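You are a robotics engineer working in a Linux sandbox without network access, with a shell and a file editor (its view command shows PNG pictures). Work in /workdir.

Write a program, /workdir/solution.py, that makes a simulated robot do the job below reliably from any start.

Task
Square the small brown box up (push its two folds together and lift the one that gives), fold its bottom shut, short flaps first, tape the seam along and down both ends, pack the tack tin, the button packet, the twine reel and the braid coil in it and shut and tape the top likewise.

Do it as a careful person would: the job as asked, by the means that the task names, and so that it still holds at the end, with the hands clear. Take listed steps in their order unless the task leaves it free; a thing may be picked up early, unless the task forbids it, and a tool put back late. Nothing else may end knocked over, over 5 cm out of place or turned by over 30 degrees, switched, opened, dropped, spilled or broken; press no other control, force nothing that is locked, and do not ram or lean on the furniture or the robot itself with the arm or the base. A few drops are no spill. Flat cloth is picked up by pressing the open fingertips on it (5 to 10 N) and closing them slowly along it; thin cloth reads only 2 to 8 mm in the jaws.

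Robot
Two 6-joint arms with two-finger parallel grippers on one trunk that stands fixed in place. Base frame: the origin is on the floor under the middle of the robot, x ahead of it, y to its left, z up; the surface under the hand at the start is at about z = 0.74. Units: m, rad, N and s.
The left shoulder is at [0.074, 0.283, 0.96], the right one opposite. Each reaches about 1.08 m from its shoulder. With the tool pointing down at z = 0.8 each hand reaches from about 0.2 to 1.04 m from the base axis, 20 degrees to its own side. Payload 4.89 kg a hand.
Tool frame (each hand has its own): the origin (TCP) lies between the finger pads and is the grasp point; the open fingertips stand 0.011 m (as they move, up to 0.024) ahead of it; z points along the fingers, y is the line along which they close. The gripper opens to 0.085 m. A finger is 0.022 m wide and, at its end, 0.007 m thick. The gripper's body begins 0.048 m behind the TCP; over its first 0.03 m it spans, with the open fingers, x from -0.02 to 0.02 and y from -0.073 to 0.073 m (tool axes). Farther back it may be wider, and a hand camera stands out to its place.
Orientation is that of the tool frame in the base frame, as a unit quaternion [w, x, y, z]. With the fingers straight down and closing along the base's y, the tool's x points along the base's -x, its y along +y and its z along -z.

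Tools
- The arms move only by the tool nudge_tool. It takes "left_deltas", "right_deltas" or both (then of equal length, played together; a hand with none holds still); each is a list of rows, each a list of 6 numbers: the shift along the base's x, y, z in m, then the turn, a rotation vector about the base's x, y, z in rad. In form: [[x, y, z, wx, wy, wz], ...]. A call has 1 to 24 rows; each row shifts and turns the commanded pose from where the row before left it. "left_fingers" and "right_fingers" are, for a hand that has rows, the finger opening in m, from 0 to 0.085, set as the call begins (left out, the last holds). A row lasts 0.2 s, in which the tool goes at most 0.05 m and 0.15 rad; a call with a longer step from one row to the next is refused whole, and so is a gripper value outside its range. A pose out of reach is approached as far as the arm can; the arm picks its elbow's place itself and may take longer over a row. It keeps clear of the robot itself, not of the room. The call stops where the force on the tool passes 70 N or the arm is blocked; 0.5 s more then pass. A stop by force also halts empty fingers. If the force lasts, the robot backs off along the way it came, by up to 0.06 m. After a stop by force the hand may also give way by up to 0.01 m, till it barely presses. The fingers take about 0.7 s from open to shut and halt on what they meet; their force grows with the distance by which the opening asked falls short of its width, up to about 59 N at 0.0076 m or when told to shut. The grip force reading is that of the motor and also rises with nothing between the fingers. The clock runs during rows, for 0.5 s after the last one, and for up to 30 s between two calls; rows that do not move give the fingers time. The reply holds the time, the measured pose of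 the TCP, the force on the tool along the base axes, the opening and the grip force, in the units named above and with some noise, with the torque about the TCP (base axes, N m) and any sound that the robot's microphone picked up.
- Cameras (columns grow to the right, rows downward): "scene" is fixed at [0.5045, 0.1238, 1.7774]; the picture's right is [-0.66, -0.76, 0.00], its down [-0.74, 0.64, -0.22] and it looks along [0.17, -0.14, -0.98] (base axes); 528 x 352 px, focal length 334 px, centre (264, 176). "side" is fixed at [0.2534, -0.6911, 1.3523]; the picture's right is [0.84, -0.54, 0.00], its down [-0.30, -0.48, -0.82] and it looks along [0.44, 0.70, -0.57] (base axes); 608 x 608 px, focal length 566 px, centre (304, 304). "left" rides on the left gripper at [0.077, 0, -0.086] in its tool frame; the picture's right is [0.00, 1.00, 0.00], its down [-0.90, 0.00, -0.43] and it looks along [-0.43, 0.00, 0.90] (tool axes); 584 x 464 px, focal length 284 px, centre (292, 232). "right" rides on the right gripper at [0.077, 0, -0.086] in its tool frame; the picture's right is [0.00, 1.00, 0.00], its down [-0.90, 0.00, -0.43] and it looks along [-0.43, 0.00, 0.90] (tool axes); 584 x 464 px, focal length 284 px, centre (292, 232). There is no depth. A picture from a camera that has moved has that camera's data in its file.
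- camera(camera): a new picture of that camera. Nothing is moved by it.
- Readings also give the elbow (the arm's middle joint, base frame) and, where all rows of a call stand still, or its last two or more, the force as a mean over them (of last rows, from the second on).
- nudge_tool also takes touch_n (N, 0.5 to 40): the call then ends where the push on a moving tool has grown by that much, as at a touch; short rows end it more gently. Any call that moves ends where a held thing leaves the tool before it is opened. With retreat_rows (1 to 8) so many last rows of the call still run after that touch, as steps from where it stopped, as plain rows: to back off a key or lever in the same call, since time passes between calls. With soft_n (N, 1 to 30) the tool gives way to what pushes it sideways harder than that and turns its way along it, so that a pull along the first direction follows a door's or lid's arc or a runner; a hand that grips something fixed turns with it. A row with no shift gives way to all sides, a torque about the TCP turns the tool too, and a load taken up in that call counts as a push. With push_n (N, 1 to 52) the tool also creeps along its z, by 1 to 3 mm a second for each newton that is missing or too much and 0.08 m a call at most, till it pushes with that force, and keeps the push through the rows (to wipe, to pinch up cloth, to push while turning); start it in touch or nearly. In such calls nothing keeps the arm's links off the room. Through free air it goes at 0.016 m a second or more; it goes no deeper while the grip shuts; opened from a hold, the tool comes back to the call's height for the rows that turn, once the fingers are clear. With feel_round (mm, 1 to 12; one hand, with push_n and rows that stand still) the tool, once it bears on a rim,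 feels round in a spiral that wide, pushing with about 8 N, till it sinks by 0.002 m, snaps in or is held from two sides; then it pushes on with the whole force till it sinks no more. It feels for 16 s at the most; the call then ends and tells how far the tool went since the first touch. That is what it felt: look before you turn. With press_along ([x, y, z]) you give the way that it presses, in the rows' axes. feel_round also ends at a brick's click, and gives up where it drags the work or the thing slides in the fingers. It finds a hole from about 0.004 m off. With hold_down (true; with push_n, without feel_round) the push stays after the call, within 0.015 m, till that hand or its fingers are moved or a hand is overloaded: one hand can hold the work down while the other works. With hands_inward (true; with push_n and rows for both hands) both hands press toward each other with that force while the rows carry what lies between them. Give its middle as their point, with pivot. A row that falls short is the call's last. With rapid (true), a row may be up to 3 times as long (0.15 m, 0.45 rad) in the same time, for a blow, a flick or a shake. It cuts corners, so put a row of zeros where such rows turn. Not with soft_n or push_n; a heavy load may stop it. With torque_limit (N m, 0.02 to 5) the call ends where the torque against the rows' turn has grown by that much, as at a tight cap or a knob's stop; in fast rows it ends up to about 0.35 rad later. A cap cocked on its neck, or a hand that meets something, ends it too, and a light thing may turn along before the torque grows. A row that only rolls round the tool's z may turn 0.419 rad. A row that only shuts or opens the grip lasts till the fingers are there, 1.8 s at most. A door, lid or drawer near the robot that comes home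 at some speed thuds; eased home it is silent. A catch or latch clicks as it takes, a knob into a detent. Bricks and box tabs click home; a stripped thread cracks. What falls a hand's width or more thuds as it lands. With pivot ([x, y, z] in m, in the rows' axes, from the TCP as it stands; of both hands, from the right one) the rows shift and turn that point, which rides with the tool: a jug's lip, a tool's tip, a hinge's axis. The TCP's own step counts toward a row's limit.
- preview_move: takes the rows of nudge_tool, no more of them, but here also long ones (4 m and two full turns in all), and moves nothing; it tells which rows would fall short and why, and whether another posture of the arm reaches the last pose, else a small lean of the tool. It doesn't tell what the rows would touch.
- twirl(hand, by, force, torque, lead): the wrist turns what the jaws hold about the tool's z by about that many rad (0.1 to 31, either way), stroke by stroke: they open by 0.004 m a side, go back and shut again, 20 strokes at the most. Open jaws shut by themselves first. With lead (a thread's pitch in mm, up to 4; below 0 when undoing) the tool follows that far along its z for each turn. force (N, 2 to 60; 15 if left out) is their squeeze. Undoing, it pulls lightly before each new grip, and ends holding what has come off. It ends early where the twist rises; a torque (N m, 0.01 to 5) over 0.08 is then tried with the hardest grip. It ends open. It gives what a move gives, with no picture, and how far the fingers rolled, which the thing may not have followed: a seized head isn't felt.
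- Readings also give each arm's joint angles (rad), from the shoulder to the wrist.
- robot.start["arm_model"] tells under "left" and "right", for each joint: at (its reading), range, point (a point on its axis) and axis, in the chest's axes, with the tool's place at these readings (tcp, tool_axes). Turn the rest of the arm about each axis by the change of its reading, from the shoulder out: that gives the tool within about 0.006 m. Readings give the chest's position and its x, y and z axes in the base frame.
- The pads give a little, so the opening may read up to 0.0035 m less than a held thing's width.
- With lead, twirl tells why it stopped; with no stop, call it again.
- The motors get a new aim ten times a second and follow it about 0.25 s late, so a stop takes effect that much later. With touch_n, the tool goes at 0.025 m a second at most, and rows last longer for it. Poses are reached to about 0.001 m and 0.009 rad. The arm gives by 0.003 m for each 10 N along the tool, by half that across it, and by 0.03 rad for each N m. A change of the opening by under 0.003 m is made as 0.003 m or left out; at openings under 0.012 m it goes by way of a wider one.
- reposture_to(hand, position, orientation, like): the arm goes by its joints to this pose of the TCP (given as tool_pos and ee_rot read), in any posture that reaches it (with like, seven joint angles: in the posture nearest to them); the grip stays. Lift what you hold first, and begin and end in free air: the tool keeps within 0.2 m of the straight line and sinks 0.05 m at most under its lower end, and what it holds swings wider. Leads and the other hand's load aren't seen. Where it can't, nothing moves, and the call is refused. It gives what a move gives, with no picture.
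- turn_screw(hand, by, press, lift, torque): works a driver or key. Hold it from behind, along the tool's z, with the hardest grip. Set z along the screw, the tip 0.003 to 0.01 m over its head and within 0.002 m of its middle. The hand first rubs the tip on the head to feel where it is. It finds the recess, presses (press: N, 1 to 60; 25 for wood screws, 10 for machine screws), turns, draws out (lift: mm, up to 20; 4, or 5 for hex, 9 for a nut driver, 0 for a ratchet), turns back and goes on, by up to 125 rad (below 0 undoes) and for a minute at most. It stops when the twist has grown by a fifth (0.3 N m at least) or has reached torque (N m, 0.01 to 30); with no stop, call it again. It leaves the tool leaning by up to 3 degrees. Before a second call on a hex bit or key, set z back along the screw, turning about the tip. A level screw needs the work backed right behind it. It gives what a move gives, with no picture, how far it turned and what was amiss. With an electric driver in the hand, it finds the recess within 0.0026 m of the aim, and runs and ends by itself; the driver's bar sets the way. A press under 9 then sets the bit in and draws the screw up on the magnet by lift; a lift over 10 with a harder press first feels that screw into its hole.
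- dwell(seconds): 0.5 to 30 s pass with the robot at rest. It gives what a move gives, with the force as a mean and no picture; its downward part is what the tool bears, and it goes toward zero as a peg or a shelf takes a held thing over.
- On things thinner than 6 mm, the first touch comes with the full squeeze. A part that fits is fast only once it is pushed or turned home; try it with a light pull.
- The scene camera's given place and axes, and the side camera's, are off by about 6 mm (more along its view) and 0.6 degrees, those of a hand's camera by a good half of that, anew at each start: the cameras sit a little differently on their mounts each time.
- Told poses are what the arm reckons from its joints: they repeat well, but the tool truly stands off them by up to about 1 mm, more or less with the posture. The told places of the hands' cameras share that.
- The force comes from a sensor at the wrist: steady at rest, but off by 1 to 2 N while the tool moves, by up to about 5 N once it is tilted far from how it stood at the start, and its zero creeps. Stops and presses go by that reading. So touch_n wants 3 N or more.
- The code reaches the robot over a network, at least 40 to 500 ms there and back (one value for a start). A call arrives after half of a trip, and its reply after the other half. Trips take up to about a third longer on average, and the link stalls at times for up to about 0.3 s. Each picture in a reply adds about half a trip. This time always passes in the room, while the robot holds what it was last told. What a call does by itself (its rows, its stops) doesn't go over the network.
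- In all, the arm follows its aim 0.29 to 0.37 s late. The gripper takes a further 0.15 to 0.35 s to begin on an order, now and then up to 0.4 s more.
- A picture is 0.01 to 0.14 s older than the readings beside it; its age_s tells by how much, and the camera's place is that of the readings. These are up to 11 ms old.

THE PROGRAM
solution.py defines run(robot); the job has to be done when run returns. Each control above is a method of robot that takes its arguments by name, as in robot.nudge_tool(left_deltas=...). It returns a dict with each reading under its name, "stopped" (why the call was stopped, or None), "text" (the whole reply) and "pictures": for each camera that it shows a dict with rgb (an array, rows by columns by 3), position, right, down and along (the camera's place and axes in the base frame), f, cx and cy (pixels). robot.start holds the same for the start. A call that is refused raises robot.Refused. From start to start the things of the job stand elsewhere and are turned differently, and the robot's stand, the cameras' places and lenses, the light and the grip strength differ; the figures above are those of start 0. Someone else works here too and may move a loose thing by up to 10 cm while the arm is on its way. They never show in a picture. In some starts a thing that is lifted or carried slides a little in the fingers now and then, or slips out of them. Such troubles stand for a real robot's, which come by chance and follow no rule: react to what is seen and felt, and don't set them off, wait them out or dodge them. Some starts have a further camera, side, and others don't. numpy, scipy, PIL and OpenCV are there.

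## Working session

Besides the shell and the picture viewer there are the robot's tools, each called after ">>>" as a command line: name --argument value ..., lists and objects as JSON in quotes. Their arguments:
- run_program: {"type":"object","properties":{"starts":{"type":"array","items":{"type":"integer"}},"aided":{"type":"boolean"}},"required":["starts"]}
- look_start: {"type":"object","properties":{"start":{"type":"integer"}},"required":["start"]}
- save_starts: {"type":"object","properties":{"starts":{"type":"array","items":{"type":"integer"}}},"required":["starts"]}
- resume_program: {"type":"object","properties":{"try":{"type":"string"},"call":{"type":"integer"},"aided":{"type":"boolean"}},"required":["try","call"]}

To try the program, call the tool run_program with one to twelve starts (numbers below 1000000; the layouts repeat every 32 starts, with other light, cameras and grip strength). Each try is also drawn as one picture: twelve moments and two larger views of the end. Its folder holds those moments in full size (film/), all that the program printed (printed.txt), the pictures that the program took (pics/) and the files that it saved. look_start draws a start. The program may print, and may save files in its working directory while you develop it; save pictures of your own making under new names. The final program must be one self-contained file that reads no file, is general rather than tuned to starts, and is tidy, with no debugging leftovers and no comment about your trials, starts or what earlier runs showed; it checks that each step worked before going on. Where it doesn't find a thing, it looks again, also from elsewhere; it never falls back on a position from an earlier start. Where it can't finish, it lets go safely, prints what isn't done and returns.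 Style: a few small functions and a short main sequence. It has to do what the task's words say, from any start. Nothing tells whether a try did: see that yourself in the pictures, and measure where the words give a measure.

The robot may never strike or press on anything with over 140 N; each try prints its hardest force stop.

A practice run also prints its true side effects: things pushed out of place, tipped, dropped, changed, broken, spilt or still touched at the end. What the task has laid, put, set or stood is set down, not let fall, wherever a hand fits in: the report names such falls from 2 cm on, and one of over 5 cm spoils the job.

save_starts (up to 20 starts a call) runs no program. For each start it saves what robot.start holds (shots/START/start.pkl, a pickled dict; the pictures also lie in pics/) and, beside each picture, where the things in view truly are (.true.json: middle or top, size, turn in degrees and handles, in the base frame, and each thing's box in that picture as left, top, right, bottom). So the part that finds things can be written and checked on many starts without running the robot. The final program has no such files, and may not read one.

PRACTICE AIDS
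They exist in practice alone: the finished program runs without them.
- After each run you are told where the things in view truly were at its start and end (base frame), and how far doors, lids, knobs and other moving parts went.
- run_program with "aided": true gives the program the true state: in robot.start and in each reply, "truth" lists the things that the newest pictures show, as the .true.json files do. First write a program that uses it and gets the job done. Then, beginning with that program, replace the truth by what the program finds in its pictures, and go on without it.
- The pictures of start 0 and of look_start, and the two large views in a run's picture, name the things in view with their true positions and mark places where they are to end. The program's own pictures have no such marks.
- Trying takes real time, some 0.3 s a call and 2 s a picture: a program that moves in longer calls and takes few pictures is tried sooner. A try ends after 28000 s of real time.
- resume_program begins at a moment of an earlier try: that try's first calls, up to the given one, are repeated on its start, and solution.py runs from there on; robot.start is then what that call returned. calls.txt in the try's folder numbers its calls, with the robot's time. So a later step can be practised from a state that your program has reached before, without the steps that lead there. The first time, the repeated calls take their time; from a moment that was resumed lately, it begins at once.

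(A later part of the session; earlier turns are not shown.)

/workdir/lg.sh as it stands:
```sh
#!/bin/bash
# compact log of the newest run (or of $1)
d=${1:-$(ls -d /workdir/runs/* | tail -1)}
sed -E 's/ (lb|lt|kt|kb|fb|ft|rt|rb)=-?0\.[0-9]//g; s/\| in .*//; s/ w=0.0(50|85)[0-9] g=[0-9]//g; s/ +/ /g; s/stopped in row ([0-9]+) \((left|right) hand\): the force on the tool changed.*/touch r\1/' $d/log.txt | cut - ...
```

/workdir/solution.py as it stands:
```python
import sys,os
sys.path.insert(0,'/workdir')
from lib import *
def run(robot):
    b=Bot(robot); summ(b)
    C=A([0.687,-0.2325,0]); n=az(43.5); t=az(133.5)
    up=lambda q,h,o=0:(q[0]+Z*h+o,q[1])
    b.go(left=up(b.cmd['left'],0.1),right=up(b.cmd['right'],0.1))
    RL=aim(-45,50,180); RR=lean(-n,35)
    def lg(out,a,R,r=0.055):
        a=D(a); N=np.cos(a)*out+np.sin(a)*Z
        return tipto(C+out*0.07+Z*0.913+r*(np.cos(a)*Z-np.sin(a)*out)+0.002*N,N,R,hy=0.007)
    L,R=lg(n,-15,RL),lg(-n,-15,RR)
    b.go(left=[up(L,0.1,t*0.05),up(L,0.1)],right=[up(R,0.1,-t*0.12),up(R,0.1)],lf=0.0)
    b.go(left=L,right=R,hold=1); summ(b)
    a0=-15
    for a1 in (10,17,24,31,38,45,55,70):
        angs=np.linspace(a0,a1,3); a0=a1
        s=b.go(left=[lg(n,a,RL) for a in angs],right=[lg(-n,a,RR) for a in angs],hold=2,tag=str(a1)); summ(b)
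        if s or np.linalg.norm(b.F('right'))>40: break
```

```bash
cd /workdir; for r in 015 016 017; do echo "#### $r"; cat runs/$r*/solution.py; done; cat geo.py lay.py kin.py
```

```text
#### 015
import sys,os
sys.path.insert(0,'/workdir')
from lib import *
def run(robot):
    b=Bot(robot)
    z0=0.746; x=0.725; yl=-0.11; hy=-0.31
    def paddle(s,y,z,l):
        R=frame([0,-s*np.sin(D(l)),-np.cos(D(l))],[s,0,0]); return (A([x,y,z+max(0,0.022*np.sin(D(l)))])-R@[-0.011,0,0.021],R)
    def fold(a): a=D(a); return hy-0.14*np.cos(a)-0.004*np.sin(a),z0+0.0015+0.14*np.sin(a)-0.002*(1-np.cos(a))
    def hook(a,dy=0,dz=0):
        R=rv([D(15),0,0])@DOWN; y,z=fold(a)
        return (A([x,y+dy,z+dz])-R@[0,-0.0425,0.011],R)
    def rp(a,pre):
        y,z=fold(a); return paddle(-1,y+pre,z,np.interp(a,[0,20,50],[-10,-10,0]))
    b.go(left=[paddle(1,yl+0.008,z0+0.1,-2),paddle(1,yl+0.008,z0+0.0015,-2)],right=[paddle(-1,-0.46,z0+0.1,-10),rp(0,-0.01)],lf=0.05,rf=0.05,hold=1)
    pre=0.016
    b.go(left=paddle(1,yl-pre,z0+0.0015,-2),right=rp(0,pre),step=0.005,hold=1); summ(b)
    a0=0
    for a1,k in ((8,1),(20,0.7),(35,0.3),(50,0.1)):
        b.go(left=paddle(1,yl-pre*k+0.004*np.sin(D(a1)),z0+0.0015,-2),right=[rp(a,pre*k) for a in np.linspace(a0,a1,5)[1:]],tag=str(a1)); a0=a1; summ(b)
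    b.go(left=[paddle(1,yl+0.003,z0+0.0015,l) for l in (10,20,30,35)]); summ(b)
    b.go(right=[rp(a,0.002) for a in np.linspace(50,92,8)[1:]],hold=1); summ(b)
    b.go(right=[rp(a,0) for a in np.linspace(92,36,8)[1:]]+[rp(36,-0.02)],hold=1); summ(b)
    b.go(right=[hook(38,-0.02,0.06),hook(38,-0.015,-0.002)],rf=0.085,hold=1); summ(b)
    b.go(right=[hook(a) for a in np.linspace(38,90,9)],hold=1); summ(b)
    b.go(right=hook(90,-0.003,-0.012),push_n=9,press_along=[0,0,-1],hold_down=True,hold=8); summ(b); print(b.last['text'][-300:])
    b.go(left=[paddle(1,yl+0.03,z0+0.0015,35)],step=0.005,hold=5); summ(b); b.log('')
    b.go(left=[paddle(1,yl+0.04,z0+0.05,35),paddle(1,yl+0.2,z0+0.22,0)]); summ(b); b.log('')
    b.sync(); p,R=b.pose('right'); p=p-[0,0,0.002]
    arc=lambda a:(p+[0,-0.14*np.cos(D(a)),0.14*(np.sin(D(a))-1)],R)
    a0=90
    for a1 in (100,115,130,145):
        b.go(right=[arc(a) for a in np.linspace(a0,a1,5)[1:]],hold=2,tag=str(a1)); a0=a1; summ(b)
    b.cam('side')
    for a1 in (130,115,100):
        b.go(right=[(arc(a)[0]+[0,0,0.004],R) for a in np.linspace(a0,a1,5)[1:]],hold=2,tag=str(a1)); a0=a1; summ(b)
    b.go(right=(arc(100)[0]+[0,-0.03,0.03],R),hold=2); summ(b)
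    b.go(right=(arc(100)[0]+[0,-0.08,0.12],R),hold=12); summ(b)
    b.cam('side')
#### 016
import sys,os
sys.path.insert(0,'/workdir')
from lib import *
def run(robot):
    b=Bot(robot)
    z0=0.746; x=0.725; yl=-0.11; hy=-0.31
    def paddle(s,y,z,l):
        R=frame([0,-s*np.sin(D(l)),-np.cos(D(l))],[s,0,0]); return (A([x,y,z+max(0,0.022*np.sin(D(l)))])-R@[-0.011,0,0.021],R)
    def fold(a): a=D(a); return hy-0.14*np.cos(a)-0.004*np.sin(a),z0+0.0015+0.14*np.sin(a)-0.002*(1-np.cos(a))
    def hook(a,dy=0,dz=0):
        R=rv([D(25),0,0])@DOWN; y,z=fold(a)
        return (A([x,y+dy+0.005,z+dz-0.013])-R@[0,-0.0425,0.011],R)
    def rp(a,pre):
        y,z=fold(a); return paddle(-1,y+pre,z,np.interp(a,[0,20,50],[-10,-10,0]))
    b.go(right=[hook(38,-0.02,0.06),hook(38,-0.015,-0.002)],rf=0.085,hold=1); summ(b)
    b.go(right=[hook(a) for a in np.linspace(38,90,9)],hold=1); summ(b)
    b.go(right=hook(90,-0.006,-0.014),step=0.005,hold=1);b.go(right=(None,None),push_n=9,press_along=[0,0,-1],hold_down=True,hold=8); summ(b)
    b.go(left=[paddle(1,yl+0.03,z0+0.0015,35)],step=0.005,hold=5); summ(b); b.log('')
    b.go(left=[paddle(1,yl+0.04,z0+0.05,35),paddle(1,yl+0.2,z0+0.22,0)]); summ(b); b.log('')
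    b.sync(); p,R=b.pose('right'); p=p-[0,0,0.002]
    arc=lambda a:(p+[0,-0.14*np.cos(D(a)),0.14*(np.sin(D(a))-1)],R)
    a0=90
    for a1 in (100,115,130,145):
        b.go(right=[arc(a) for a in np.linspace(a0,a1,5)[1:]],hold=2,tag=str(a1)); a0=a1; summ(b)
    b.cam('side')
    for a1 in (130,115,100):
        b.go(right=[(arc(a)[0]+[0,0,0.004],R) for a in np.linspace(a0,a1,5)[1:]],hold=2,tag=str(a1)); a0=a1; summ(b)
    b.go(right=(arc(100)[0]+[0,-0.03,0.03],R),hold=2); summ(b)
    b.go(right=(arc(100)[0]+[0,-0.08,0.12],R),hold=12); summ(b)
    b.cam('side')
#### 017
import sys,os
sys.path.insert(0,'/workdir')
from lib import *
def run(robot):
    b=Bot(robot); summ(b)
    z0=0.746
    g=A([0.726-0.118+0.03,-0.187,0.891])
    R0=frame([1,0,0],[0,0,1]); assert R0[1,0]>0
    b.go(right=[(g+[-0.12,-0.05,0.1],rv([0,0.6,0])@R0),(g+[-0.08,0,0],R0)],rf=0.04,hold=1)
    b.go(right=(g,R0),step=0.02,hold=1); summ(b)
    b.go(rf=0.0,hold=2); summ(b)
    # pivot: far lower edge of the tube
    piv=A([0.726+0.118,-0.187,z0]); arm=g-piv
    def pose(a,up):
        Q=rv([0,D(a),0]); return (piv+[-0.19*a/90,0,up]+Q@arm,Q@R0)
    for a0,a1 in((0,30),(30,60),(60,90)):
        b.go(right=[pose(a,0.004) for a in np.linspace(a0,a1,7)[1:]],hold=1,step=0.02); summ(b)
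    b.cam('side')
    p,R=b.cmd['right']; b.go(right=(p+[0,0,0.03],R),hold=3); summ(b); b.cam('side')
    C=A([0.68,-0.25,0]); n=az(45)
    q=C+0.072*n+[0,0,p[2]]
    b.go(right=(q+[0,0,0.03],rz(D(45))@R),hold=1,step=0.02); summ(b)
    b.go(right=(q+[0,0,-0.004],None),hold=1,step=0.01); summ(b)
    b.go(rf=0.04,hold=2); summ(b)
    b.go(right=(q+[0,0,0.12],None)); summ(b); b.cam('side'); b.cam('right')
    for k,v in T(b).items(): print(k,v['centre'],v['yaw'],v['tilt'],v.get('now'))
import numpy as np, json, cv2
np.set_printoptions(precision=4,suppress=True,linewidth=200)
A=np.array
def load(p):
    d=json.load(open(p.replace('.png','.json'))); d['rgb']=cv2.imread(p)[:,:,::-1].copy(); return d
def proj(c,P):
    Q=A(P,float)-A(c['position']); z=Q@A(c['along'])
    return np.stack([c['cx']+c['f']*(Q@A(c['right']))/z, c['cy']+c['f']*(Q@A(c['down']))/z],-1)
def ray(c,uv):
    uv=A(uv,float); return A(c['along'])+((uv[...,0:1]-c['cx'])*A(c['right'])+(uv[...,1:2]-c['cy'])*A(c['down']))/c['f']
def onz(c,uv,z):
    r=ray(c,uv); o=A(c['position']); return o+r*((z-o[2])/r[...,2:3])
def tri(obs):
    M=np.zeros((3,3)); v=np.zeros(3)
    for c,uv in obs:
        r=ray(c,uv); r/=np.linalg.norm(r); P=np.eye(3)-np.outer(r,r); M+=P; v+=P@A(c['position'])
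    return np.linalg.solve(M,v)
def ortho(c,o,ex,ey,w,h,res,grid=0.01,gamma=0.7):
    u,v=np.meshgrid(np.arange(int(w/res))*res,np.arange(int(h/res))*res)
    P=A(o)+u[...,None]*A(ex)+v[...,None]*A(ey); m=(proj(c,P)-0.5).astype(np.float32)
    im=cv2.remap(c['rgb'][:,:,::-1].copy(),m[...,0],m[...,1],cv2.INTER_CUBIC)
    im=(255*(im/255.)**gamma).astype(np.uint8)
    if grid:
        for i in np.arange(0,w,grid):
            for j in np.arange(0,h,grid):
                big=round(i/grid)%5==0 and round(j/grid)%5==0
                cv2.circle(im,(int(round(i/res)),int(round(j/res))),3 if big else 1,(255,255,0),-1)
    return im
import json,numpy as np
def truth(i):
    out={}
    for c in('scene','side','left','right'):
        j=json.load(open(f'/workdir/shots/{i}/pics/000_{c}.true.json'))
        j=j if isinstance(j,list) else [v for k,v in j.items() if isinstance(v,list) and v and isinstance(v[0],dict)][0]
        for t in j: out[t['name']]=t
    return out
ITEMS=['tack tin','button packet','twine reel','braid coil']
"""offline arm model: analytic IK in the start posture family, capsules for clearance"""
import numpy as np
from scipy.spatial.transform import Rotation as Rot
A=np.array; Z=A([0,0,1.])
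def wrap(a): return (a+np.pi)%(2*np.pi)-np.pi
def ik(h,P,R,flip=False):
    s=1 if h=='left' else -1
    S=A([0.06,0.42*s,0.96]); z=R[:,2]; W=P-0.242*z; d=W-S
    r=np.hypot(d[0],d[1]); a=np.arctan2(d[1],d[0])+s*np.arcsin(0.134/r)
    f=A([np.cos(a),np.sin(a),0]); n=A([-f[1],f[0],0])
    j6=np.arccos(np.clip(-s*n@z,-1,1))
    u=np.cross(z,n); nu=np.linalg.norm(u); u=u/max(nu,1e-9)
    if flip: u=-u; j6=-j6
    W2=W-0.1*u; W1=W2+s*0.127*n
    x,y=(W2-S)@f,(W2-S)@Z; L=np.hypot(x,y)
    c=(L*L-0.425**2-0.392**2)/(2*0.425*0.392); j4=np.arccos(np.clip(c,-1,1))
    j2=np.arctan2(x,y)-np.arctan2(0.392*np.sin(j4),0.425+0.392*np.cos(j4))
    j5=j2+j4+np.arctan2(u@Z,u@f)
    j7=np.arctan2(np.cross(u,-R[:,0])@z,u@-R[:,0])*(-s)
    E=S-s*0.007*n+0.425*(f*np.sin(j2)+Z*np.cos(j2))
    return dict(q=A([-s*a,j2,j4,j5,j6,j7]),L=L,S=S,E=E,W1=W1,W2=W2,W=W,n=n*s,u=u,P=P,R=R)
def caps(k):
    n,u,P,R=k['n'],k['u'],k['P'],k['R']; t=lambda *v:P+R@A(v)
    return {'upper':(k['S']-0.131*n,k['E']-0.131*n,0.06),'fore':(k['E'],k['W1'],0.045),'w1':(k['W1']+0.02*n,k['W2'],0.042),
            'w2':(k['W2']-0.03*u,k['W'],0.042),'w3':(k['W']-0.03*R[:,2],t(0,0,-0.115),0.04),
            'cam':(t(0.082,-0.008,-0.08),t(0.082,0.008,-0.08),0.022),'bx':(t(-0.038,-0.015,-0.082),t(-0.038,0.015,-0.082),0.02),
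            'kn':(t(0,-0.04,-0.05),t(0,0.04,-0.05),0.022)}
def segd(a,b,c,d):
    s=np.linspace(0,1,12)[:,None]; X=a+(b-a)*s; Y=c+(d-c)*s
    return np.linalg.norm(X[:,None]-Y[None],axis=2).min()
def gap(k1,k2):
    return min((round(segd(a,b,c,d)-r-q,3),n,m) for n,(a,b,r) in caps(k1).items() for m,(c,d,q) in caps(k2).items())
def low(k,edge):
    out=(9,'')
    for n,(a,b,r) in caps(k).items():
        X=a+(b-a)*np.linspace(0,1,12)[:,None]
        d=np.where(X[:,0]>edge,X[:,2]-0.746,np.hypot(X[:,0]-edge,np.maximum(X[:,2]-0.74,0)))-r
        out=min(out,(round(d.min(),3),n))
    return out
def show(h,P,R,edge=0.53,tag=''):
    k=ik(h,A(P,float),R); print(tag,h,'q',np.round(k['q'],2),'L %.3f'%k['L'],'low',low(k,edge)); return k
```

```bash
cd /workdir; for r in 020 021 022 023 024 027; do echo "#### $r"; tail -n +4 runs/$r*/solution.py; done
```

```text
#### 020
def run(robot):
    b=Bot(robot); summ(b)
    C=A([0.6725,-0.246,0]); n=az(45); t=az(135)
    def flap(out,d,zh,a,l,r=0.055):
        a=D(a); N=np.cos(a)*out+np.sin(a)*Z
        p=C+out*d+Z*zh+r*(np.cos(a)*Z-np.sin(a)*out)+0.004*N
        return tipto(p,N,lean(out,l))
    up=lambda q,h,o=0:(q[0]+Z*h+o,q[1])
    def both(o,d,zh,angs,l,**k):
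        b.go(left=[flap(o,d,zh,a,l) for a in angs],right=[flap(-o,d,zh,a,l) for a in angs],hold=1,tag=str(angs[-1]),**k); summ(b)
    L,R=flap(t,0.1,0.909,-12,15),flap(-t,0.1,0.909,-12,15)
    b.go(left=up(L,0.1),right=up(R,0.1),lf=0.024,rf=0.024)
    b.go(left=L,right=R,hold=1); summ(b)
    for a0,a1 in((0,30),(30,60),(60,90),(90,110),(110,125),(125,135)):
        both(t,0.1,0.909,np.linspace(a0,a1,5)[1:],15)
    b.cam('side')
    both(t,0.1,0.909,np.linspace(135,70,7)[1:],15)
    b.go(left=up(b.cmd['left'],0.12),right=up(b.cmd['right'],0.12)); summ(b)
    RL=aim(-45,50,180); RR=lean(-n,35)
    def lg(out,a,R,r=0.04):
        a=D(a); N=np.cos(a)*out+np.sin(a)*Z
        return tipto(C+0.05*t+out*0.07+Z*0.913+r*(np.cos(a)*Z-np.sin(a)*out)+0.004*N,N,R,hy=0.007+(0.012 if R is RR else 0))
    L,R=lg(n,-15,RL,0.055),lg(-n,-15,RR,0.055)
    b.go(left=[up(L,0.1,t*0.05),up(L,0.1)],right=[up(R,0.1,-t*0.12),up(R,0.1)],lf=0.0)
    b.go(left=L,right=R,hold=1); summ(b); b.cam('side')
    def both(angs):
        r=lambda a:np.interp(a,[0,60],[0.055,0.04])
        b.go(left=[lg(n,a,RL,r(a)) for a in angs],right=[lg(-n,a,RR,r(a)) for a in angs],hold=1,tag=str(angs[-1])); summ(b)
    for a0,a1 in((0,30),(30,60),(60,90),(90,97)): both(np.linspace(a0,a1,5)[1:])
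    b.cam('side')
    both(np.linspace(97,20,7)[1:])
    b.go(left=up(b.cmd['left'],0.12),right=up(b.cmd['right'],0.12)); summ(b)
    b.cam('side')
    for k,v in T(b).items(): print(k,v.get('centre'),v.get('yaw'),v.get('tilt'),v.get('now'))
#### 021
def run(robot):
    b=Bot(robot); summ(b); b.log=lambda *a:0
    C=A([0.663,-0.237,0]); n=az(45); t=az(135)
    def flap(out,d,zh,a,l,r=0.045):
        a=D(a); N=np.cos(a)*out+np.sin(a)*Z
        p=C+out*d+Z*zh+r*(np.cos(a)*Z-np.sin(a)*out)+0.004*N
        return tipto(p,N,lean(out,l))
    def both(a0,a1,l=8):
        angs=np.linspace(a0,a1,7)
        b.go(left=[flap(t,0.1,0.909,a,l) for a in angs],right=[flap(-t,0.1,0.909,a,l) for a in angs],hold=1)
        x=T(b); return x['B left bottom flap']['now'],x['B right bottom flap']['now'],b.F('right')[2]
    both(40,50)
    for a,w in((90,0),(90,5),(90,25),(125,0),(125,5),(125,25),(145,0),(145,10),(160,0),(160,10)):
        r=both(55,a)
        if w: b.last=robot.dwell(seconds=w)
        print(a,w,r,b.F('right')[2],'rest',both(a,50))
    b.last=robot.dwell(seconds=20); summ(b)
#### 022
def run(robot):
    b=Bot(robot); summ(b)
    C=A([0.6615,-0.236,0]); n=az(45.5); t=az(135.5)
    up=lambda q,h,o=0:(q[0]+Z*h+o,q[1])
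    b.go(left=up(b.cmd['left'],0.1),right=up(b.cmd['right'],0.1))
    RL=aim(-45,50,180); RR=lean(-n,35)
    def lg(out,a,R,r=0.04):
        a=D(a); N=np.cos(a)*out+np.sin(a)*Z
        return tipto(C+0.05*t+out*0.07+Z*0.913+r*(np.cos(a)*Z-np.sin(a)*out)+0.004*N,N,R,hy=0.007+(0.012 if R is RR else 0))
    L,R=lg(n,-15,RL,0.055),lg(-n,-15,RR,0.055)
    b.go(left=[up(L,0.1,t*0.05),up(L,0.1)],right=[up(R,0.1,-t*0.12),up(R,0.1)],lf=0.0)
    b.go(left=L,right=R,hold=1); summ(b)
    def both(angs):
        r=lambda a:np.interp(a,[0,60],[0.055,0.04])
        b.go(left=[lg(n,a,RL,r(a)) for a in angs],right=[lg(-n,a,RR,r(a)) for a in angs],hold=1,tag=str(angs[-1])); summ(b)
    for a0,a1 in((0,30),(30,60),(60,90),(90,95)): both(np.linspace(a0,a1,5)[1:])
    robot.dwell(seconds=5)
    both(np.linspace(95,40,5)[1:])
    q=tipto(C+0.06*t+Z*0.917,Z,RL,0.011)
    b.go(left=[up(b.cmd['left'],0.06),up(q,0.08)],right=[up(b.cmd['right'],0.1),(A([0.65,-0.5,1.05]),DOWN)],lf=0.085); summ(b)
    b.go(left=up(q,0.003),step=0.01); summ(b)
    b.go(left=(None,None),push_n=18,press_along=[0,0,-1],hold_down=True,hold=8); summ(b)
    gp=A([-0.178,0.033,0.003]); gR=DOWN@rz(np.pi); o=A([0.728+0.1415,-0.605-0.05,0.775])
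    b.go(right=(o+gp+[0,0,0.1],gR),rf=0.055)
    b.go(right=(o+gp,gR),step=0.02,hold=1); b.go(rf=0.0,hold=2)
    b.go(right=(o+gp+[0,0,0.04],gR),step=0.005); b.go(right=(o+gp+[0,0,0.3],gR),step=0.015); gun(b)
    def hand(s,z,l):
        R=gunR(t,l); return (C+t*s+Z*z+R@gp,R@gR)
    b.go(right=hand(-0.16,0.9,-10),step=0.015,turn=0.07,hold=2); gun(b); print(b.last['right_joint angles'])
    b.go(right=hand(-0.13,0.867,-10),step=0.01,hold=2); gun(b); b.cam('side'); b.cam('scene')
    b.go(right=hand(-0.10,0.867,-10),step=0.004,touch_n=4); gun(b); summ(b)
#### 023
def run(robot):
    b=Bot(robot); summ(b)
    C=A([0.660,-0.237,0]); t=az(136.5); n=az(46.5)
    gp=A([-0.178,0.033,0.003]); gR=DOWN@rz(np.pi)
    def hand(s,z,l):
        R=gunR(t,l); return (C+t*s+Z*z+R@gp,R@gR)
    def roller():
        P,R=b.pose('right'); p=P-R@gR.T@gp-C; F=b.F('right'); print('   roller s=%.4f n=%.4f z=%.4f Ft=%.1f Fz=%.1f'%(p@t,p@n,p[2],F@t,F[2]), [k for k in b.last if 'sound' in k or 'hear' in k], [k for k in T(b) if 'tape' in k]); return p
    p=roller(); s0=p@t
    print(b.last['text'][-600:])
    for ds in(0.003,0.006):
        b.go(right=hand(s0+ds,0.867,-10),step=0.002,hold=3); roller(); gun(b); summ(b)
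    b.cam('left')
    b.go(right=hand(s0+0.006,0.89,-10),step=0.005,hold=3); roller(); gun(b); b.cam('side')
    b.go(right=hand(s0+0.006,0.915,-10),step=0.005,hold=3); roller(); gun(b); summ(b)
    b.go(right=[hand(s0+0.008,0.922,-10),hand(s0+0.012,0.925,-10),hand(s0+0.02,0.925,-10)],step=0.003,hold=3); roller(); gun(b); summ(b)
    b.go(right=hand(-0.03,0.925,-10),step=0.008,hold=3); roller(); gun(b); summ(b)
    b.cam('side'); b.cam('left'); b.cam('right'); print(b.last['text'][-600:])
#### 024
def run(robot):
    b=Bot(robot); summ(b)
    C=A([0.659,-0.236,0]); t=az(136.5); n=az(46.5)
    gp=A([-0.178,0.033,0.003]); gR=DOWN@rz(np.pi)
    up=lambda q,h,o=0:(q[0]+Z*h+o,q[1])
    def hand(s,z,l):
        R=gunR(t,l); return (C+t*s+Z*z+R@gp,R@gR)
    def roller():
        P,R=b.pose('right'); p=P-R@gR.T@gp-C; F=b.F('right'); print('   roller s=%.4f n=%.4f z=%.4f Ft=%.1f Fz=%.1f'%(p@t,p@n,p[2],F@t,F[2]), b.last.get('heard')); return p
    b.go(left=up(b.cmd['left'],0.05),step=0.01,hold=5); summ(b); b.cam('side')
    RL=aim(-110,55,180)
    q=tipto(C-0.0*t+0.056*n+Z*0.917,Z,RL)
    b.go(left=[up(b.cmd['left'],0.05,n*0.1),up(q,0.06,n*0.06)],lf=0.0); summ(b)
    b.go(left=up(q,0.003),step=0.01)
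    b.go(left=(None,None),push_n=18,press_along=[0,0,-1],hold_down=True,hold=8); summ(b)
    b.go(right=hand(0.03,0.925,20),step=0.012,turn=0.07,hold=2); roller(); summ(b)
    b.go(right=hand(0.095,0.925,50),step=0.012,turn=0.07,hold=2); roller(); summ(b); b.cam('side')
    b.go(right=[hand(0.104,0.925,50),hand(0.110,0.921,50),hand(0.112,0.912,50)],step=0.004,hold=2); roller(); summ(b)
    b.go(right=hand(0.111,0.865,50),step=0.008,hold=2); roller(); summ(b); b.cam('scene')
    for l in (44,38,34,30,26):
        b.go(right=hand(0.111,0.865,l),step=0.008,hold=2,tag=str(l)); roller(); summ(b); gun(b)
    b.go(right=hand(0.17,0.865,26),step=0.008,hold=2); roller(); summ(b)
    b.cam('side'); b.cam('left');b.cam('scene')
#### 027
def run(robot):
    b=Bot(robot); summ(b)
    C=A([0.687,-0.2325,0]); n=az(43.5); t=az(133.5)
    up=lambda q,h,o=0:(q[0]+Z*h+o,q[1])
    b.go(left=up(b.cmd['left'],0.1),right=up(b.cmd['right'],0.1))
    RL=aim(-45,50,180); RR=lean(-n,35)
    def lg(out,a,R,r=0.055):
        a=D(a); N=np.cos(a)*out+np.sin(a)*Z
        return tipto(C+out*0.07+Z*0.913+r*(np.cos(a)*Z-np.sin(a)*out)+0.002*N,N,R,hy=0.007)
    L,R=lg(n,-15,RL),lg(-n,-15,RR)
    b.go(left=[up(L,0.1,t*0.05),up(L,0.1)],right=[up(R,0.1,-t*0.12),up(R,0.1)],lf=0.0)
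    b.go(left=L,right=R,hold=1); summ(b)
    a0=-15
    for a1 in (10,17,24,31,38,45,55,70):
        angs=np.linspace(a0,a1,3); a0=a1
        s=b.go(left=[lg(n,a,RL) for a in angs],right=[lg(-n,a,RR) for a in angs],hold=2,tag=str(a1)); summ(b)
        if s or np.linalg.norm(b.F('right'))>40: break
```

```bash
cd /workdir; for r in 015 016 017; do echo "#### $r"; W=200 ./lg.sh runs/${r}_start5; done
```

```text
#### 015
t=4.2 | l p=[ 0.725 -0.0916 0.7692] err=[0. 0.1 0.3]/0.003 F=[0.1 0.1 0.3] | r p=[ 0.7252 -0.4664 0.7705] err=[0.2 0.8 0.4]/0.004 F=[-0.4 -0.8 0.7]
t=6.3 | l p=[ 0.7282 -0.0993 0.7697] err=[ 3.2 16.4 0.8]/0.042 F=[-4.7 45.4 7.7] | r p=[ 0.7257 -0.4567 0.7721] err=[ 0.7 -15.5 2. ]/0.034 F=[ 1.4 -46.5 1.1]
 TR lw=2.7 kw=177.3 | B [0.727, -0.209, 0.748] yaw -90.0 tilt 0 
t=7.9 8 | l p=[ 0.7283 -0.0988 0.7696] err=[ 3.3 16.4 0.7]/0.039 F=[-3.1 45.2 7. ] | r p=[ 0.7256 -0.4542 0.7931] err=[ 0.6 -13.8 3.5]/0.032 F=[ -0.3 -41.3 5.8]
 TR lw=11.3 kw=168.7 | B [0.727, -0.209, 0.748] yaw -90.0 tilt 0 
t=9.4 20 | l p=[ 0.7277 -0.0991 0.7693] err=[ 2.7 10.5 0.4]/0.023 F=[ 1. 28. 4.3] | r p=[ 0.726 -0.4465 0.8216] err=[ 1. -7.6 3.7]/0.024 F=[ -0.4 -22.8 7.1]
 TR lw=23.6 kw=156.4 | B [0.727, -0.21, 0.748] yaw -90.0 tilt 0 
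t=11.0 35 | l p=[ 0.7257 -0.0993 0.7694] err=[0.7 2.9 0.5]/0.007 F=[0.4 7.7 0.1] | r p=[ 0.7257 -0.433 0.8514] err=[ 0.7 -1.7 2.1]/0.006 F=[ 0.6 -8.7 2.7]
 TR lw=38.0 kw=142.0 | B [0.726, -0.211, 0.748] yaw -90.0 tilt 0 
t=12.6 50 | l p=[ 0.7251 -0.0971 0.7687] err=[ 0.1 1.2 -0.2]/0.005 F=[-0.5 3.8 -0.5] | r p=[ 0.7255 -0.4125 0.8756] err=[ 0.5 -0. 0.6]/0.007 F=[ 0.5 -4.4 0.8]
 TR lw=49.9 kw=130.1 | B [0.725, -0.21, 0.749] yaw -90.0 tilt 1 
t=14.7 | l p=[ 0.7248 -0.0854 0.7712] err=[-0.2 0.5 0.2]/0.002 F=[ 1.2 1. -2.3]
 TR lw=50.8 kw=129.2 | B [0.725, -0.206, 0.756] yaw -90.0 tilt 2 
t=17.1 | r p=[ 0.7249 -0.3178 0.9072] err=[-0.1 0.3 0.9]/0.006 F=[ 0.6 -2.4 0.2]
 TR lw=95.4 kw=84.6 | B [0.725, -0.207, 0.755] yaw -90.0 tilt 4 
t=19.6 | r p=[ 0.7251 -0.4548 0.8511] err=[ 0.1 0.1 -0.1]/0.003 F=[-0.2 0.1 0.1]
 TR lw=38.0 kw=142.0 | B [0.725, -0.207, 0.753] yaw -90.0 tilt 3 
t=23.6 | r p=[ 0.7257 -0.3985 0.8535] err=[0.7 1.1 0.6]/0.006 F=[-0.3 0.1 -0.6]
 TR kw=142.2 lw=37.8 | B [0.725, -0.208, 0.752] yaw -90.0 tilt 2 
t=26.4 | r p=[ 0.725 -0.2752 0.9074] err=[0. 0.6 0.3]/0.006 F=[-0.4 -0.2 0. ]
 TR lw=37.5 kw=142.5 | B [0.725, -0.208, 0.748] yaw -90.0 tilt 0 
t=28.9 | r p=[ 0.7254 -0.2778 0.8631] err=[ 0.4 1. -32. ]/0.006 F=[-0.3 0.3 0.2]
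 TR kw=142.5 lw=37.5 | B [0.725, -0.208, 0.748] yaw -90.0 tilt 0 
ght_grip_force: 0.1
right_joint angles: [-0.082, 0.576, 0.0, 1.581, 2.129, 1.309, -0.086]
right_elbow: [0.2911, -0.4319, 1.3171]
right joints allow a turn about the tool's z of: [3.142, -2.967]
chest position: [-0.0001, -0.0001, 0.9599]
chest axes: [[1.0, 0.0, 0.0], [0.0, 1.0, 0.0], [0.0, 0.0, 1.0]]
t=31.9 | l p=[ 0.7248 -0.0586 0.7708] err=[-0.2 0.3 -0.2]/0.002 F=[ 0.8 -1.2 -1.2]
 TR kw=149.4 lw=30.6 | B [0.725, -0.208, 0.748] yaw -90.0 tilt 0 
t=31.9 | l p=[ 0.7248 -0.0586 0.7708] err=[-0.2 0.3 -0.2]/0.002 F=[ 0.8 -1.2 -1.2] | r p=[ 0.7253 -0.2781 0.8475] err=[ 0.3 0.7 -47.6]/0.006 F=[0.1 0. 0.1]
t=34.2 | l p=[0.7244 0.1016 0.9878] err=[-0.6 0.6 0.8]/0.006 F=[ 0. -0.2 -0.2]
 TR kw=149.4 lw=30.6 | B [0.725, -0.208, 0.748] yaw -90.0 tilt 0 
t=34.2 | l p=[0.7244 0.1016 0.9878] err=[-0.6 0.6 0.8]/0.006 F=[ 0. -0.2 -0.2] | r p=[ 0.7253 -0.2781 0.8476] err=[ 0.3 0.7 -47.5]/0.006 F=[ 0.2 0.6 -0.1]
t=36.2 100 | r p=[ 0.7255 -0.2536 0.8441] err=[0.2 0.2 0.6]/0.000 F=[-0.3 -0.2 -0.3]
 TR kw=151.0 lw=29.0 | B [0.725, -0.207, 0.748] yaw -90.0 tilt 0 
t=38.1 115 | r p=[ 0.7248 -0.2186 0.8328] err=[-0.5 0.3 0.3]/0.000 F=[-0.1 -0.1 0.2]
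 TR lw=23.9 kw=156.1 | B [0.725, -0.205, 0.748] yaw -90.0 tilt 0 
t=40.1 130 | r p=[ 0.7251 -0.1885 0.8134] err=[-0.2 -0.4 0.6]/0.000 F=[ 0.3 -0.4 0.5]
 TR lw=15.8 kw=164.2 | B [0.725, -0.202, 0.748] yaw -90.0 tilt 0 
t=42.1 145 | r p=[ 0.7252 -0.1635 0.7861] err=[-0.1 -0.1 0.2]/0.000 F=[ 0.3 -0.2 0.3]
 TR lw=5.5 kw=174.5 | B [0.725, -0.202, 0.748] yaw -90.0 tilt 0 
t=44.2 130 | r p=[ 0.7254 -0.1877 0.8171] err=[0.1 0.4 0.3]/0.000 F=[0.2 0. 0. ]
 TR lw=12.9 kw=167.1 | B [0.725, -0.202, 0.748] yaw -90.0 tilt 0 
t=46.2 115 | r p=[ 0.7249 -0.2189 0.8366] err=[-0.4 0. 0.1]/0.000 F=[-0.1 0. -0.8]
 TR lw=12.9 kw=167.1 | B [0.725, -0.202, 0.748] yaw -90.0 tilt 0 
t=48.1 100 | r p=[ 0.7255 -0.2535 0.8476] err=[0.2 0.3 0.1]/0.000 F=[ 0.3 0. -0.8]
 TR kw=167.1 lw=12.9 | B [0.725, -0.202, 0.748] yaw -90.0 tilt 0 
t=49.5 | r p=[ 0.7256 -0.2835 0.8743] err=[0.3 0.3 0.8]/0.004 F=[-0.3 -0.6 -0.5]
 TR kw=167.1 lw=12.9 | B [0.725, -0.202, 0.748] yaw -90.0 tilt 0 
t=53.2 | r p=[ 0.7255 -0.3338 0.964 ] err=[ 0.2 -0. 0.5]/0.004 F=[ 0. 0.4 -0.3]
 TR kw=167.1 lw=12.9 | B [0.725, -0.202, 0.748] yaw -90.0 tilt 0 
#### 016
t=23.6 | r p=[ 0.7253 -0.3988 0.8466] err=[0.3 0.1 0.4]/0.007 F=[-0.7 -0.1 -1.1]
 TR lw=37.5 kw=142.5 | B [0.725, -0.208, 0.748] yaw -90.0 tilt 0 
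t=26.4 | r p=[ 0.7251 -0.2757 0.9011] err=[ 0.1 -0.6 0.7]/0.004 F=[-0.7 -1.7 1. ]
 TR lw=91.1 kw=88.9 | B [0.725, -0.209, 0.748] yaw -90.0 tilt 0 
t=28.1 | r p=[ 0.7253 -0.2811 0.8875] err=[0.3 0. 1.1]/0.005 F=[ 0. -1.5 0.2]
t=30.7 | r p=[ 0.7256 -0.2814 0.8834] err=[ 0.6 -0.3 -3. ]/0.014 F=[-0.6 -1.6 8.8] w=0.0860 g=0
 TR lw=88.4 kw=91.6 | B [0.725, -0.21, 0.748] yaw -90.0 tilt 0 
t=33.6 | l p=[ 0.7251 -0.0585 0.7712] err=[0.1 0.4 0.2]/0.002 F=[ 1.2 -1.2 -1. ]
 TR kw=91.6 lw=88.4 | B [0.725, -0.209, 0.748] yaw -90.0 tilt 0 
t=33.6 | l p=[ 0.7251 -0.0585 0.7712] err=[0.1 0.4 0.2]/0.002 F=[ 1.2 -1.2 -1. ] | r p=[ 0.7256 -0.2813 0.8834] err=[ 0.6 -0.2 -3. ]/0.014 F=[-0.5 -1. 8.3] w=0.0860 g=0
t=36.2 | l p=[0.7252 0.1012 0.9879] err=[0.2 0.2 0.9]/0.002 F=[ 0.1 -0.7 -0.3]
 TR kw=91.6 lw=88.4 | B [0.725, -0.209, 0.748] yaw -90.0 tilt 0 
t=36.2 | l p=[0.7252 0.1012 0.9879] err=[0.2 0.2 0.9]/0.002 F=[ 0.1 -0.7 -0.3] | r p=[ 0.7256 -0.2813 0.8834] err=[ 0.6 -0.2 -3. ]/0.014 F=[-0.6 -1.4 8.5] w=0.0860 g=0
t=38.1 100 | r p=[ 0.7259 -0.2569 0.8807] err=[0.3 0.1 1.4]/0.009 F=[ 0.4 -0.1 13.2] w=0.0860 g=1
 TR kw=78.6 lw=101.4 | B [0.725, -0.209, 0.748] yaw -90.0 tilt 0 
t=40.1 115 | r p=[ 0.7252 -0.2224 0.8641] err=[-0.4 -0.3 -4.2]/0.016 F=[ 0. -1. 1.]
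 TR kw=58.1 lw=121.9 | B [0.725, -0.207, 0.748] yaw -90.0 tilt 0 
t=42.0 130 | r p=[ 0.7253 -0.1918 0.8452] err=[-0.3 -0.5 -3.4]/0.017 F=[ 0.4 -2.4 2.3] w=0.0860 g=2
 TR kw=45.0 lw=135.0 | B [0.725, -0.191, 0.748] yaw -90.0 tilt 0 
t=44.0 145 | r p=[ 0.7286 -0.176 0.8435] err=[ 3. -9.4 21.8]/0.030 F=[ -5.6 -25.1 54.4] w=0.0868 g=4
 TR kw=45.0 lw=135.0 | B [0.728, -0.175, 0.748] yaw -90.0 tilt 0 
t=45.6 130 | r p=[ 0.7255 -0.1908 0.8483] err=[0. 0. 0.]/0.000 F=[1. 1.1 1.1] STOP: stopped in row 5 (right hand): the held thing left the tool; the commanded pose is now the measured one
 TR rw=131.7 kw=48.3 lw=131.7 | B [0.726, -0.181, 0.748] yaw -90.0 tilt 0 
t=47.6 115 | r p=[ 0.7259 -0.2222 0.8729] err=[ 0.3 -0.1 0.6]/0.002 F=[-0.4 -0.1 -0.4]
 TR rw=112.5 kw=67.5 lw=112.5 | B [0.726, -0.181, 0.748] yaw -90.0 tilt 0 
t=49.5 100 | r p=[ 0.7259 -0.257 0.8836] err=[ 0.3 -0. 0.3]/0.002 F=[-0.1 -0.5 -0.2]
 TR rw=91.7 kw=88.3 lw=91.7 | B [0.726, -0.181, 0.748] yaw -90.0 tilt 0 
t=50.9 | r p=[ 0.7259 -0.2877 0.9093] err=[ 0.3 -0.7 0. ]/0.000 F=[-0.1 0.6 -0.5]
 TR rw=87.2 kw=92.8 lw=87.2 | B [0.726, -0.181, 0.748] yaw -90.0 tilt 0 
t=54.7 | r p=[ 0.7252 -0.3371 0.9991] err=[-0.4 -0.1 -0.2]/0.002 F=[ 0.5 -0.5 -0.5]
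 TR kw=92.8 rw=87.2 lw=87.2 | B [0.726, -0.181, 0.748] yaw -90.0 tilt 0 
#### 017
 TR kw=92.8 rw=87.2 lw=87.2 | B [0.726, -0.181, 0.748] yaw -90.0 tilt 0
t=59.2 | r p=[ 0.5562 -0.1902 0.8996] err=[-1.8 -3.2 8.6]/0.051 F=[-2.2 0.3 -1.7] w=0.0400 g=0
t=61.0 | r p=[ 0.6365 -0.1901 0.8995] err=[-1.5 -3.1 8.5]/0.052 F=[-2.4 0.8 -2.2] w=0.0400 g=0
 TR kw=92.8 rw=87.2 lw=87.2 | B [0.726, -0.181, 0.748] yaw -90.0 tilt 0
t=63.0 | r p=[ 0.6365 -0.1902 0.8994] err=[-1.5 -3.2 8.4]/0.050 F=[-2.5 0.7 -2. ] w=0.0036 g=42
 TR kw=92.8 rw=87.2 lw=87.2 | B [0.721, -0.181, 0.752] yaw -90.0 tilt 2
t=65.3 | r p=[ 0.6727 -0.1898 0.9874] err=[-2.1 -2.8 8.8]/0.049 F=[-1.7 0.4 -2.6] w=0.0036 g=42
 TR kw=92.8 rw=87.2 lw=87.2 | B [0.669, -0.18, 0.818] yaw -90.0 tilt 33 
t=67.5 | r p=[ 0.7379 -0.1897 1.0097] err=[-2. -2.7 8.8]/0.044 F=[-1.2 -0.2 -1.6] w=0.0036 g=42
 TR kw=92.8 rw=87.2 lw=87.2 | B [0.653, -0.18, 0.862] yaw -90.0 tilt 62 
t=69.7 | r p=[ 0.7972 -0.1898 0.9647] err=[-1.8 -2.8 8.7]/0.047 F=[-0.4 0.2 -0.9] w=0.0036 g=42
 TR kb=-2.2 kw=92.8 rw=87.2 lw=87.2 | B [0.651, -0.18, 0.875] yaw -90.0 tilt 90 
t=71.5 | r p=[ 0.7977 -0.19 0.9944] err=[-1.3 -3. 8.4]/0.050 F=[-0.3 -0.1 -1.4] w=0.0036 g=42
 TR kb=-2.2 kw=92.8 rw=87.2 lw=87.2 | B [0.652, -0.181, 0.905] yaw -90.0 tilt 90 
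t=74.0 | r p=[ 0.7301 -0.2017 0.9943] err=[-0.8 -2.6 8.3]/0.046 F=[ 0.9 0.3 -0.8] w=0.0036 g=42
 TR kb=-2.2 kw=95.5 rw=84.5 lw=84.5 | B [0.616, -0.292, 0.905] yaw -45.0 tilt 90 
t=75.7 | r p=[ 0.7299 -0.2021 0.9602] err=[-1. -3. 8.2]/0.046 F=[-0.1 -0.9 -1.1] w=0.0036 g=42
 TR kb=-2.2 kw=95.5 rw=84.5 lw=84.5 | B [0.615, -0.292, 0.87] yaw -45.0 tilt 90 
t=77.5 | r p=[ 0.7299 -0.2021 0.9602] err=[-1. -3. 8.2]/0.046 F=[ 0.4 -0.6 0. ] w=0.0400 g=0
 TR kb=-1.3 kw=95.5 rw=84.5 lw=84.5 | B [0.617, -0.292, 0.865] yaw -45.0 tilt 90 
t=79.1 | r p=[ 0.7298 -0.202 1.0848] err=[-1.1 -2.9 8.8]/0.046 F=[-0.3 -0.3 -0.6] w=0.0400 g=0
 TR kb=-1.3 kw=95.5 rw=84.5 lw=84.5 | B [0.617, -0.292, 0.865] yaw -45.0 tilt 90 
B [0.617, -0.292, 0.865] -45.0 90 None
tack tin [0.617, 0.068, 0.761] 115.0 0 None
```

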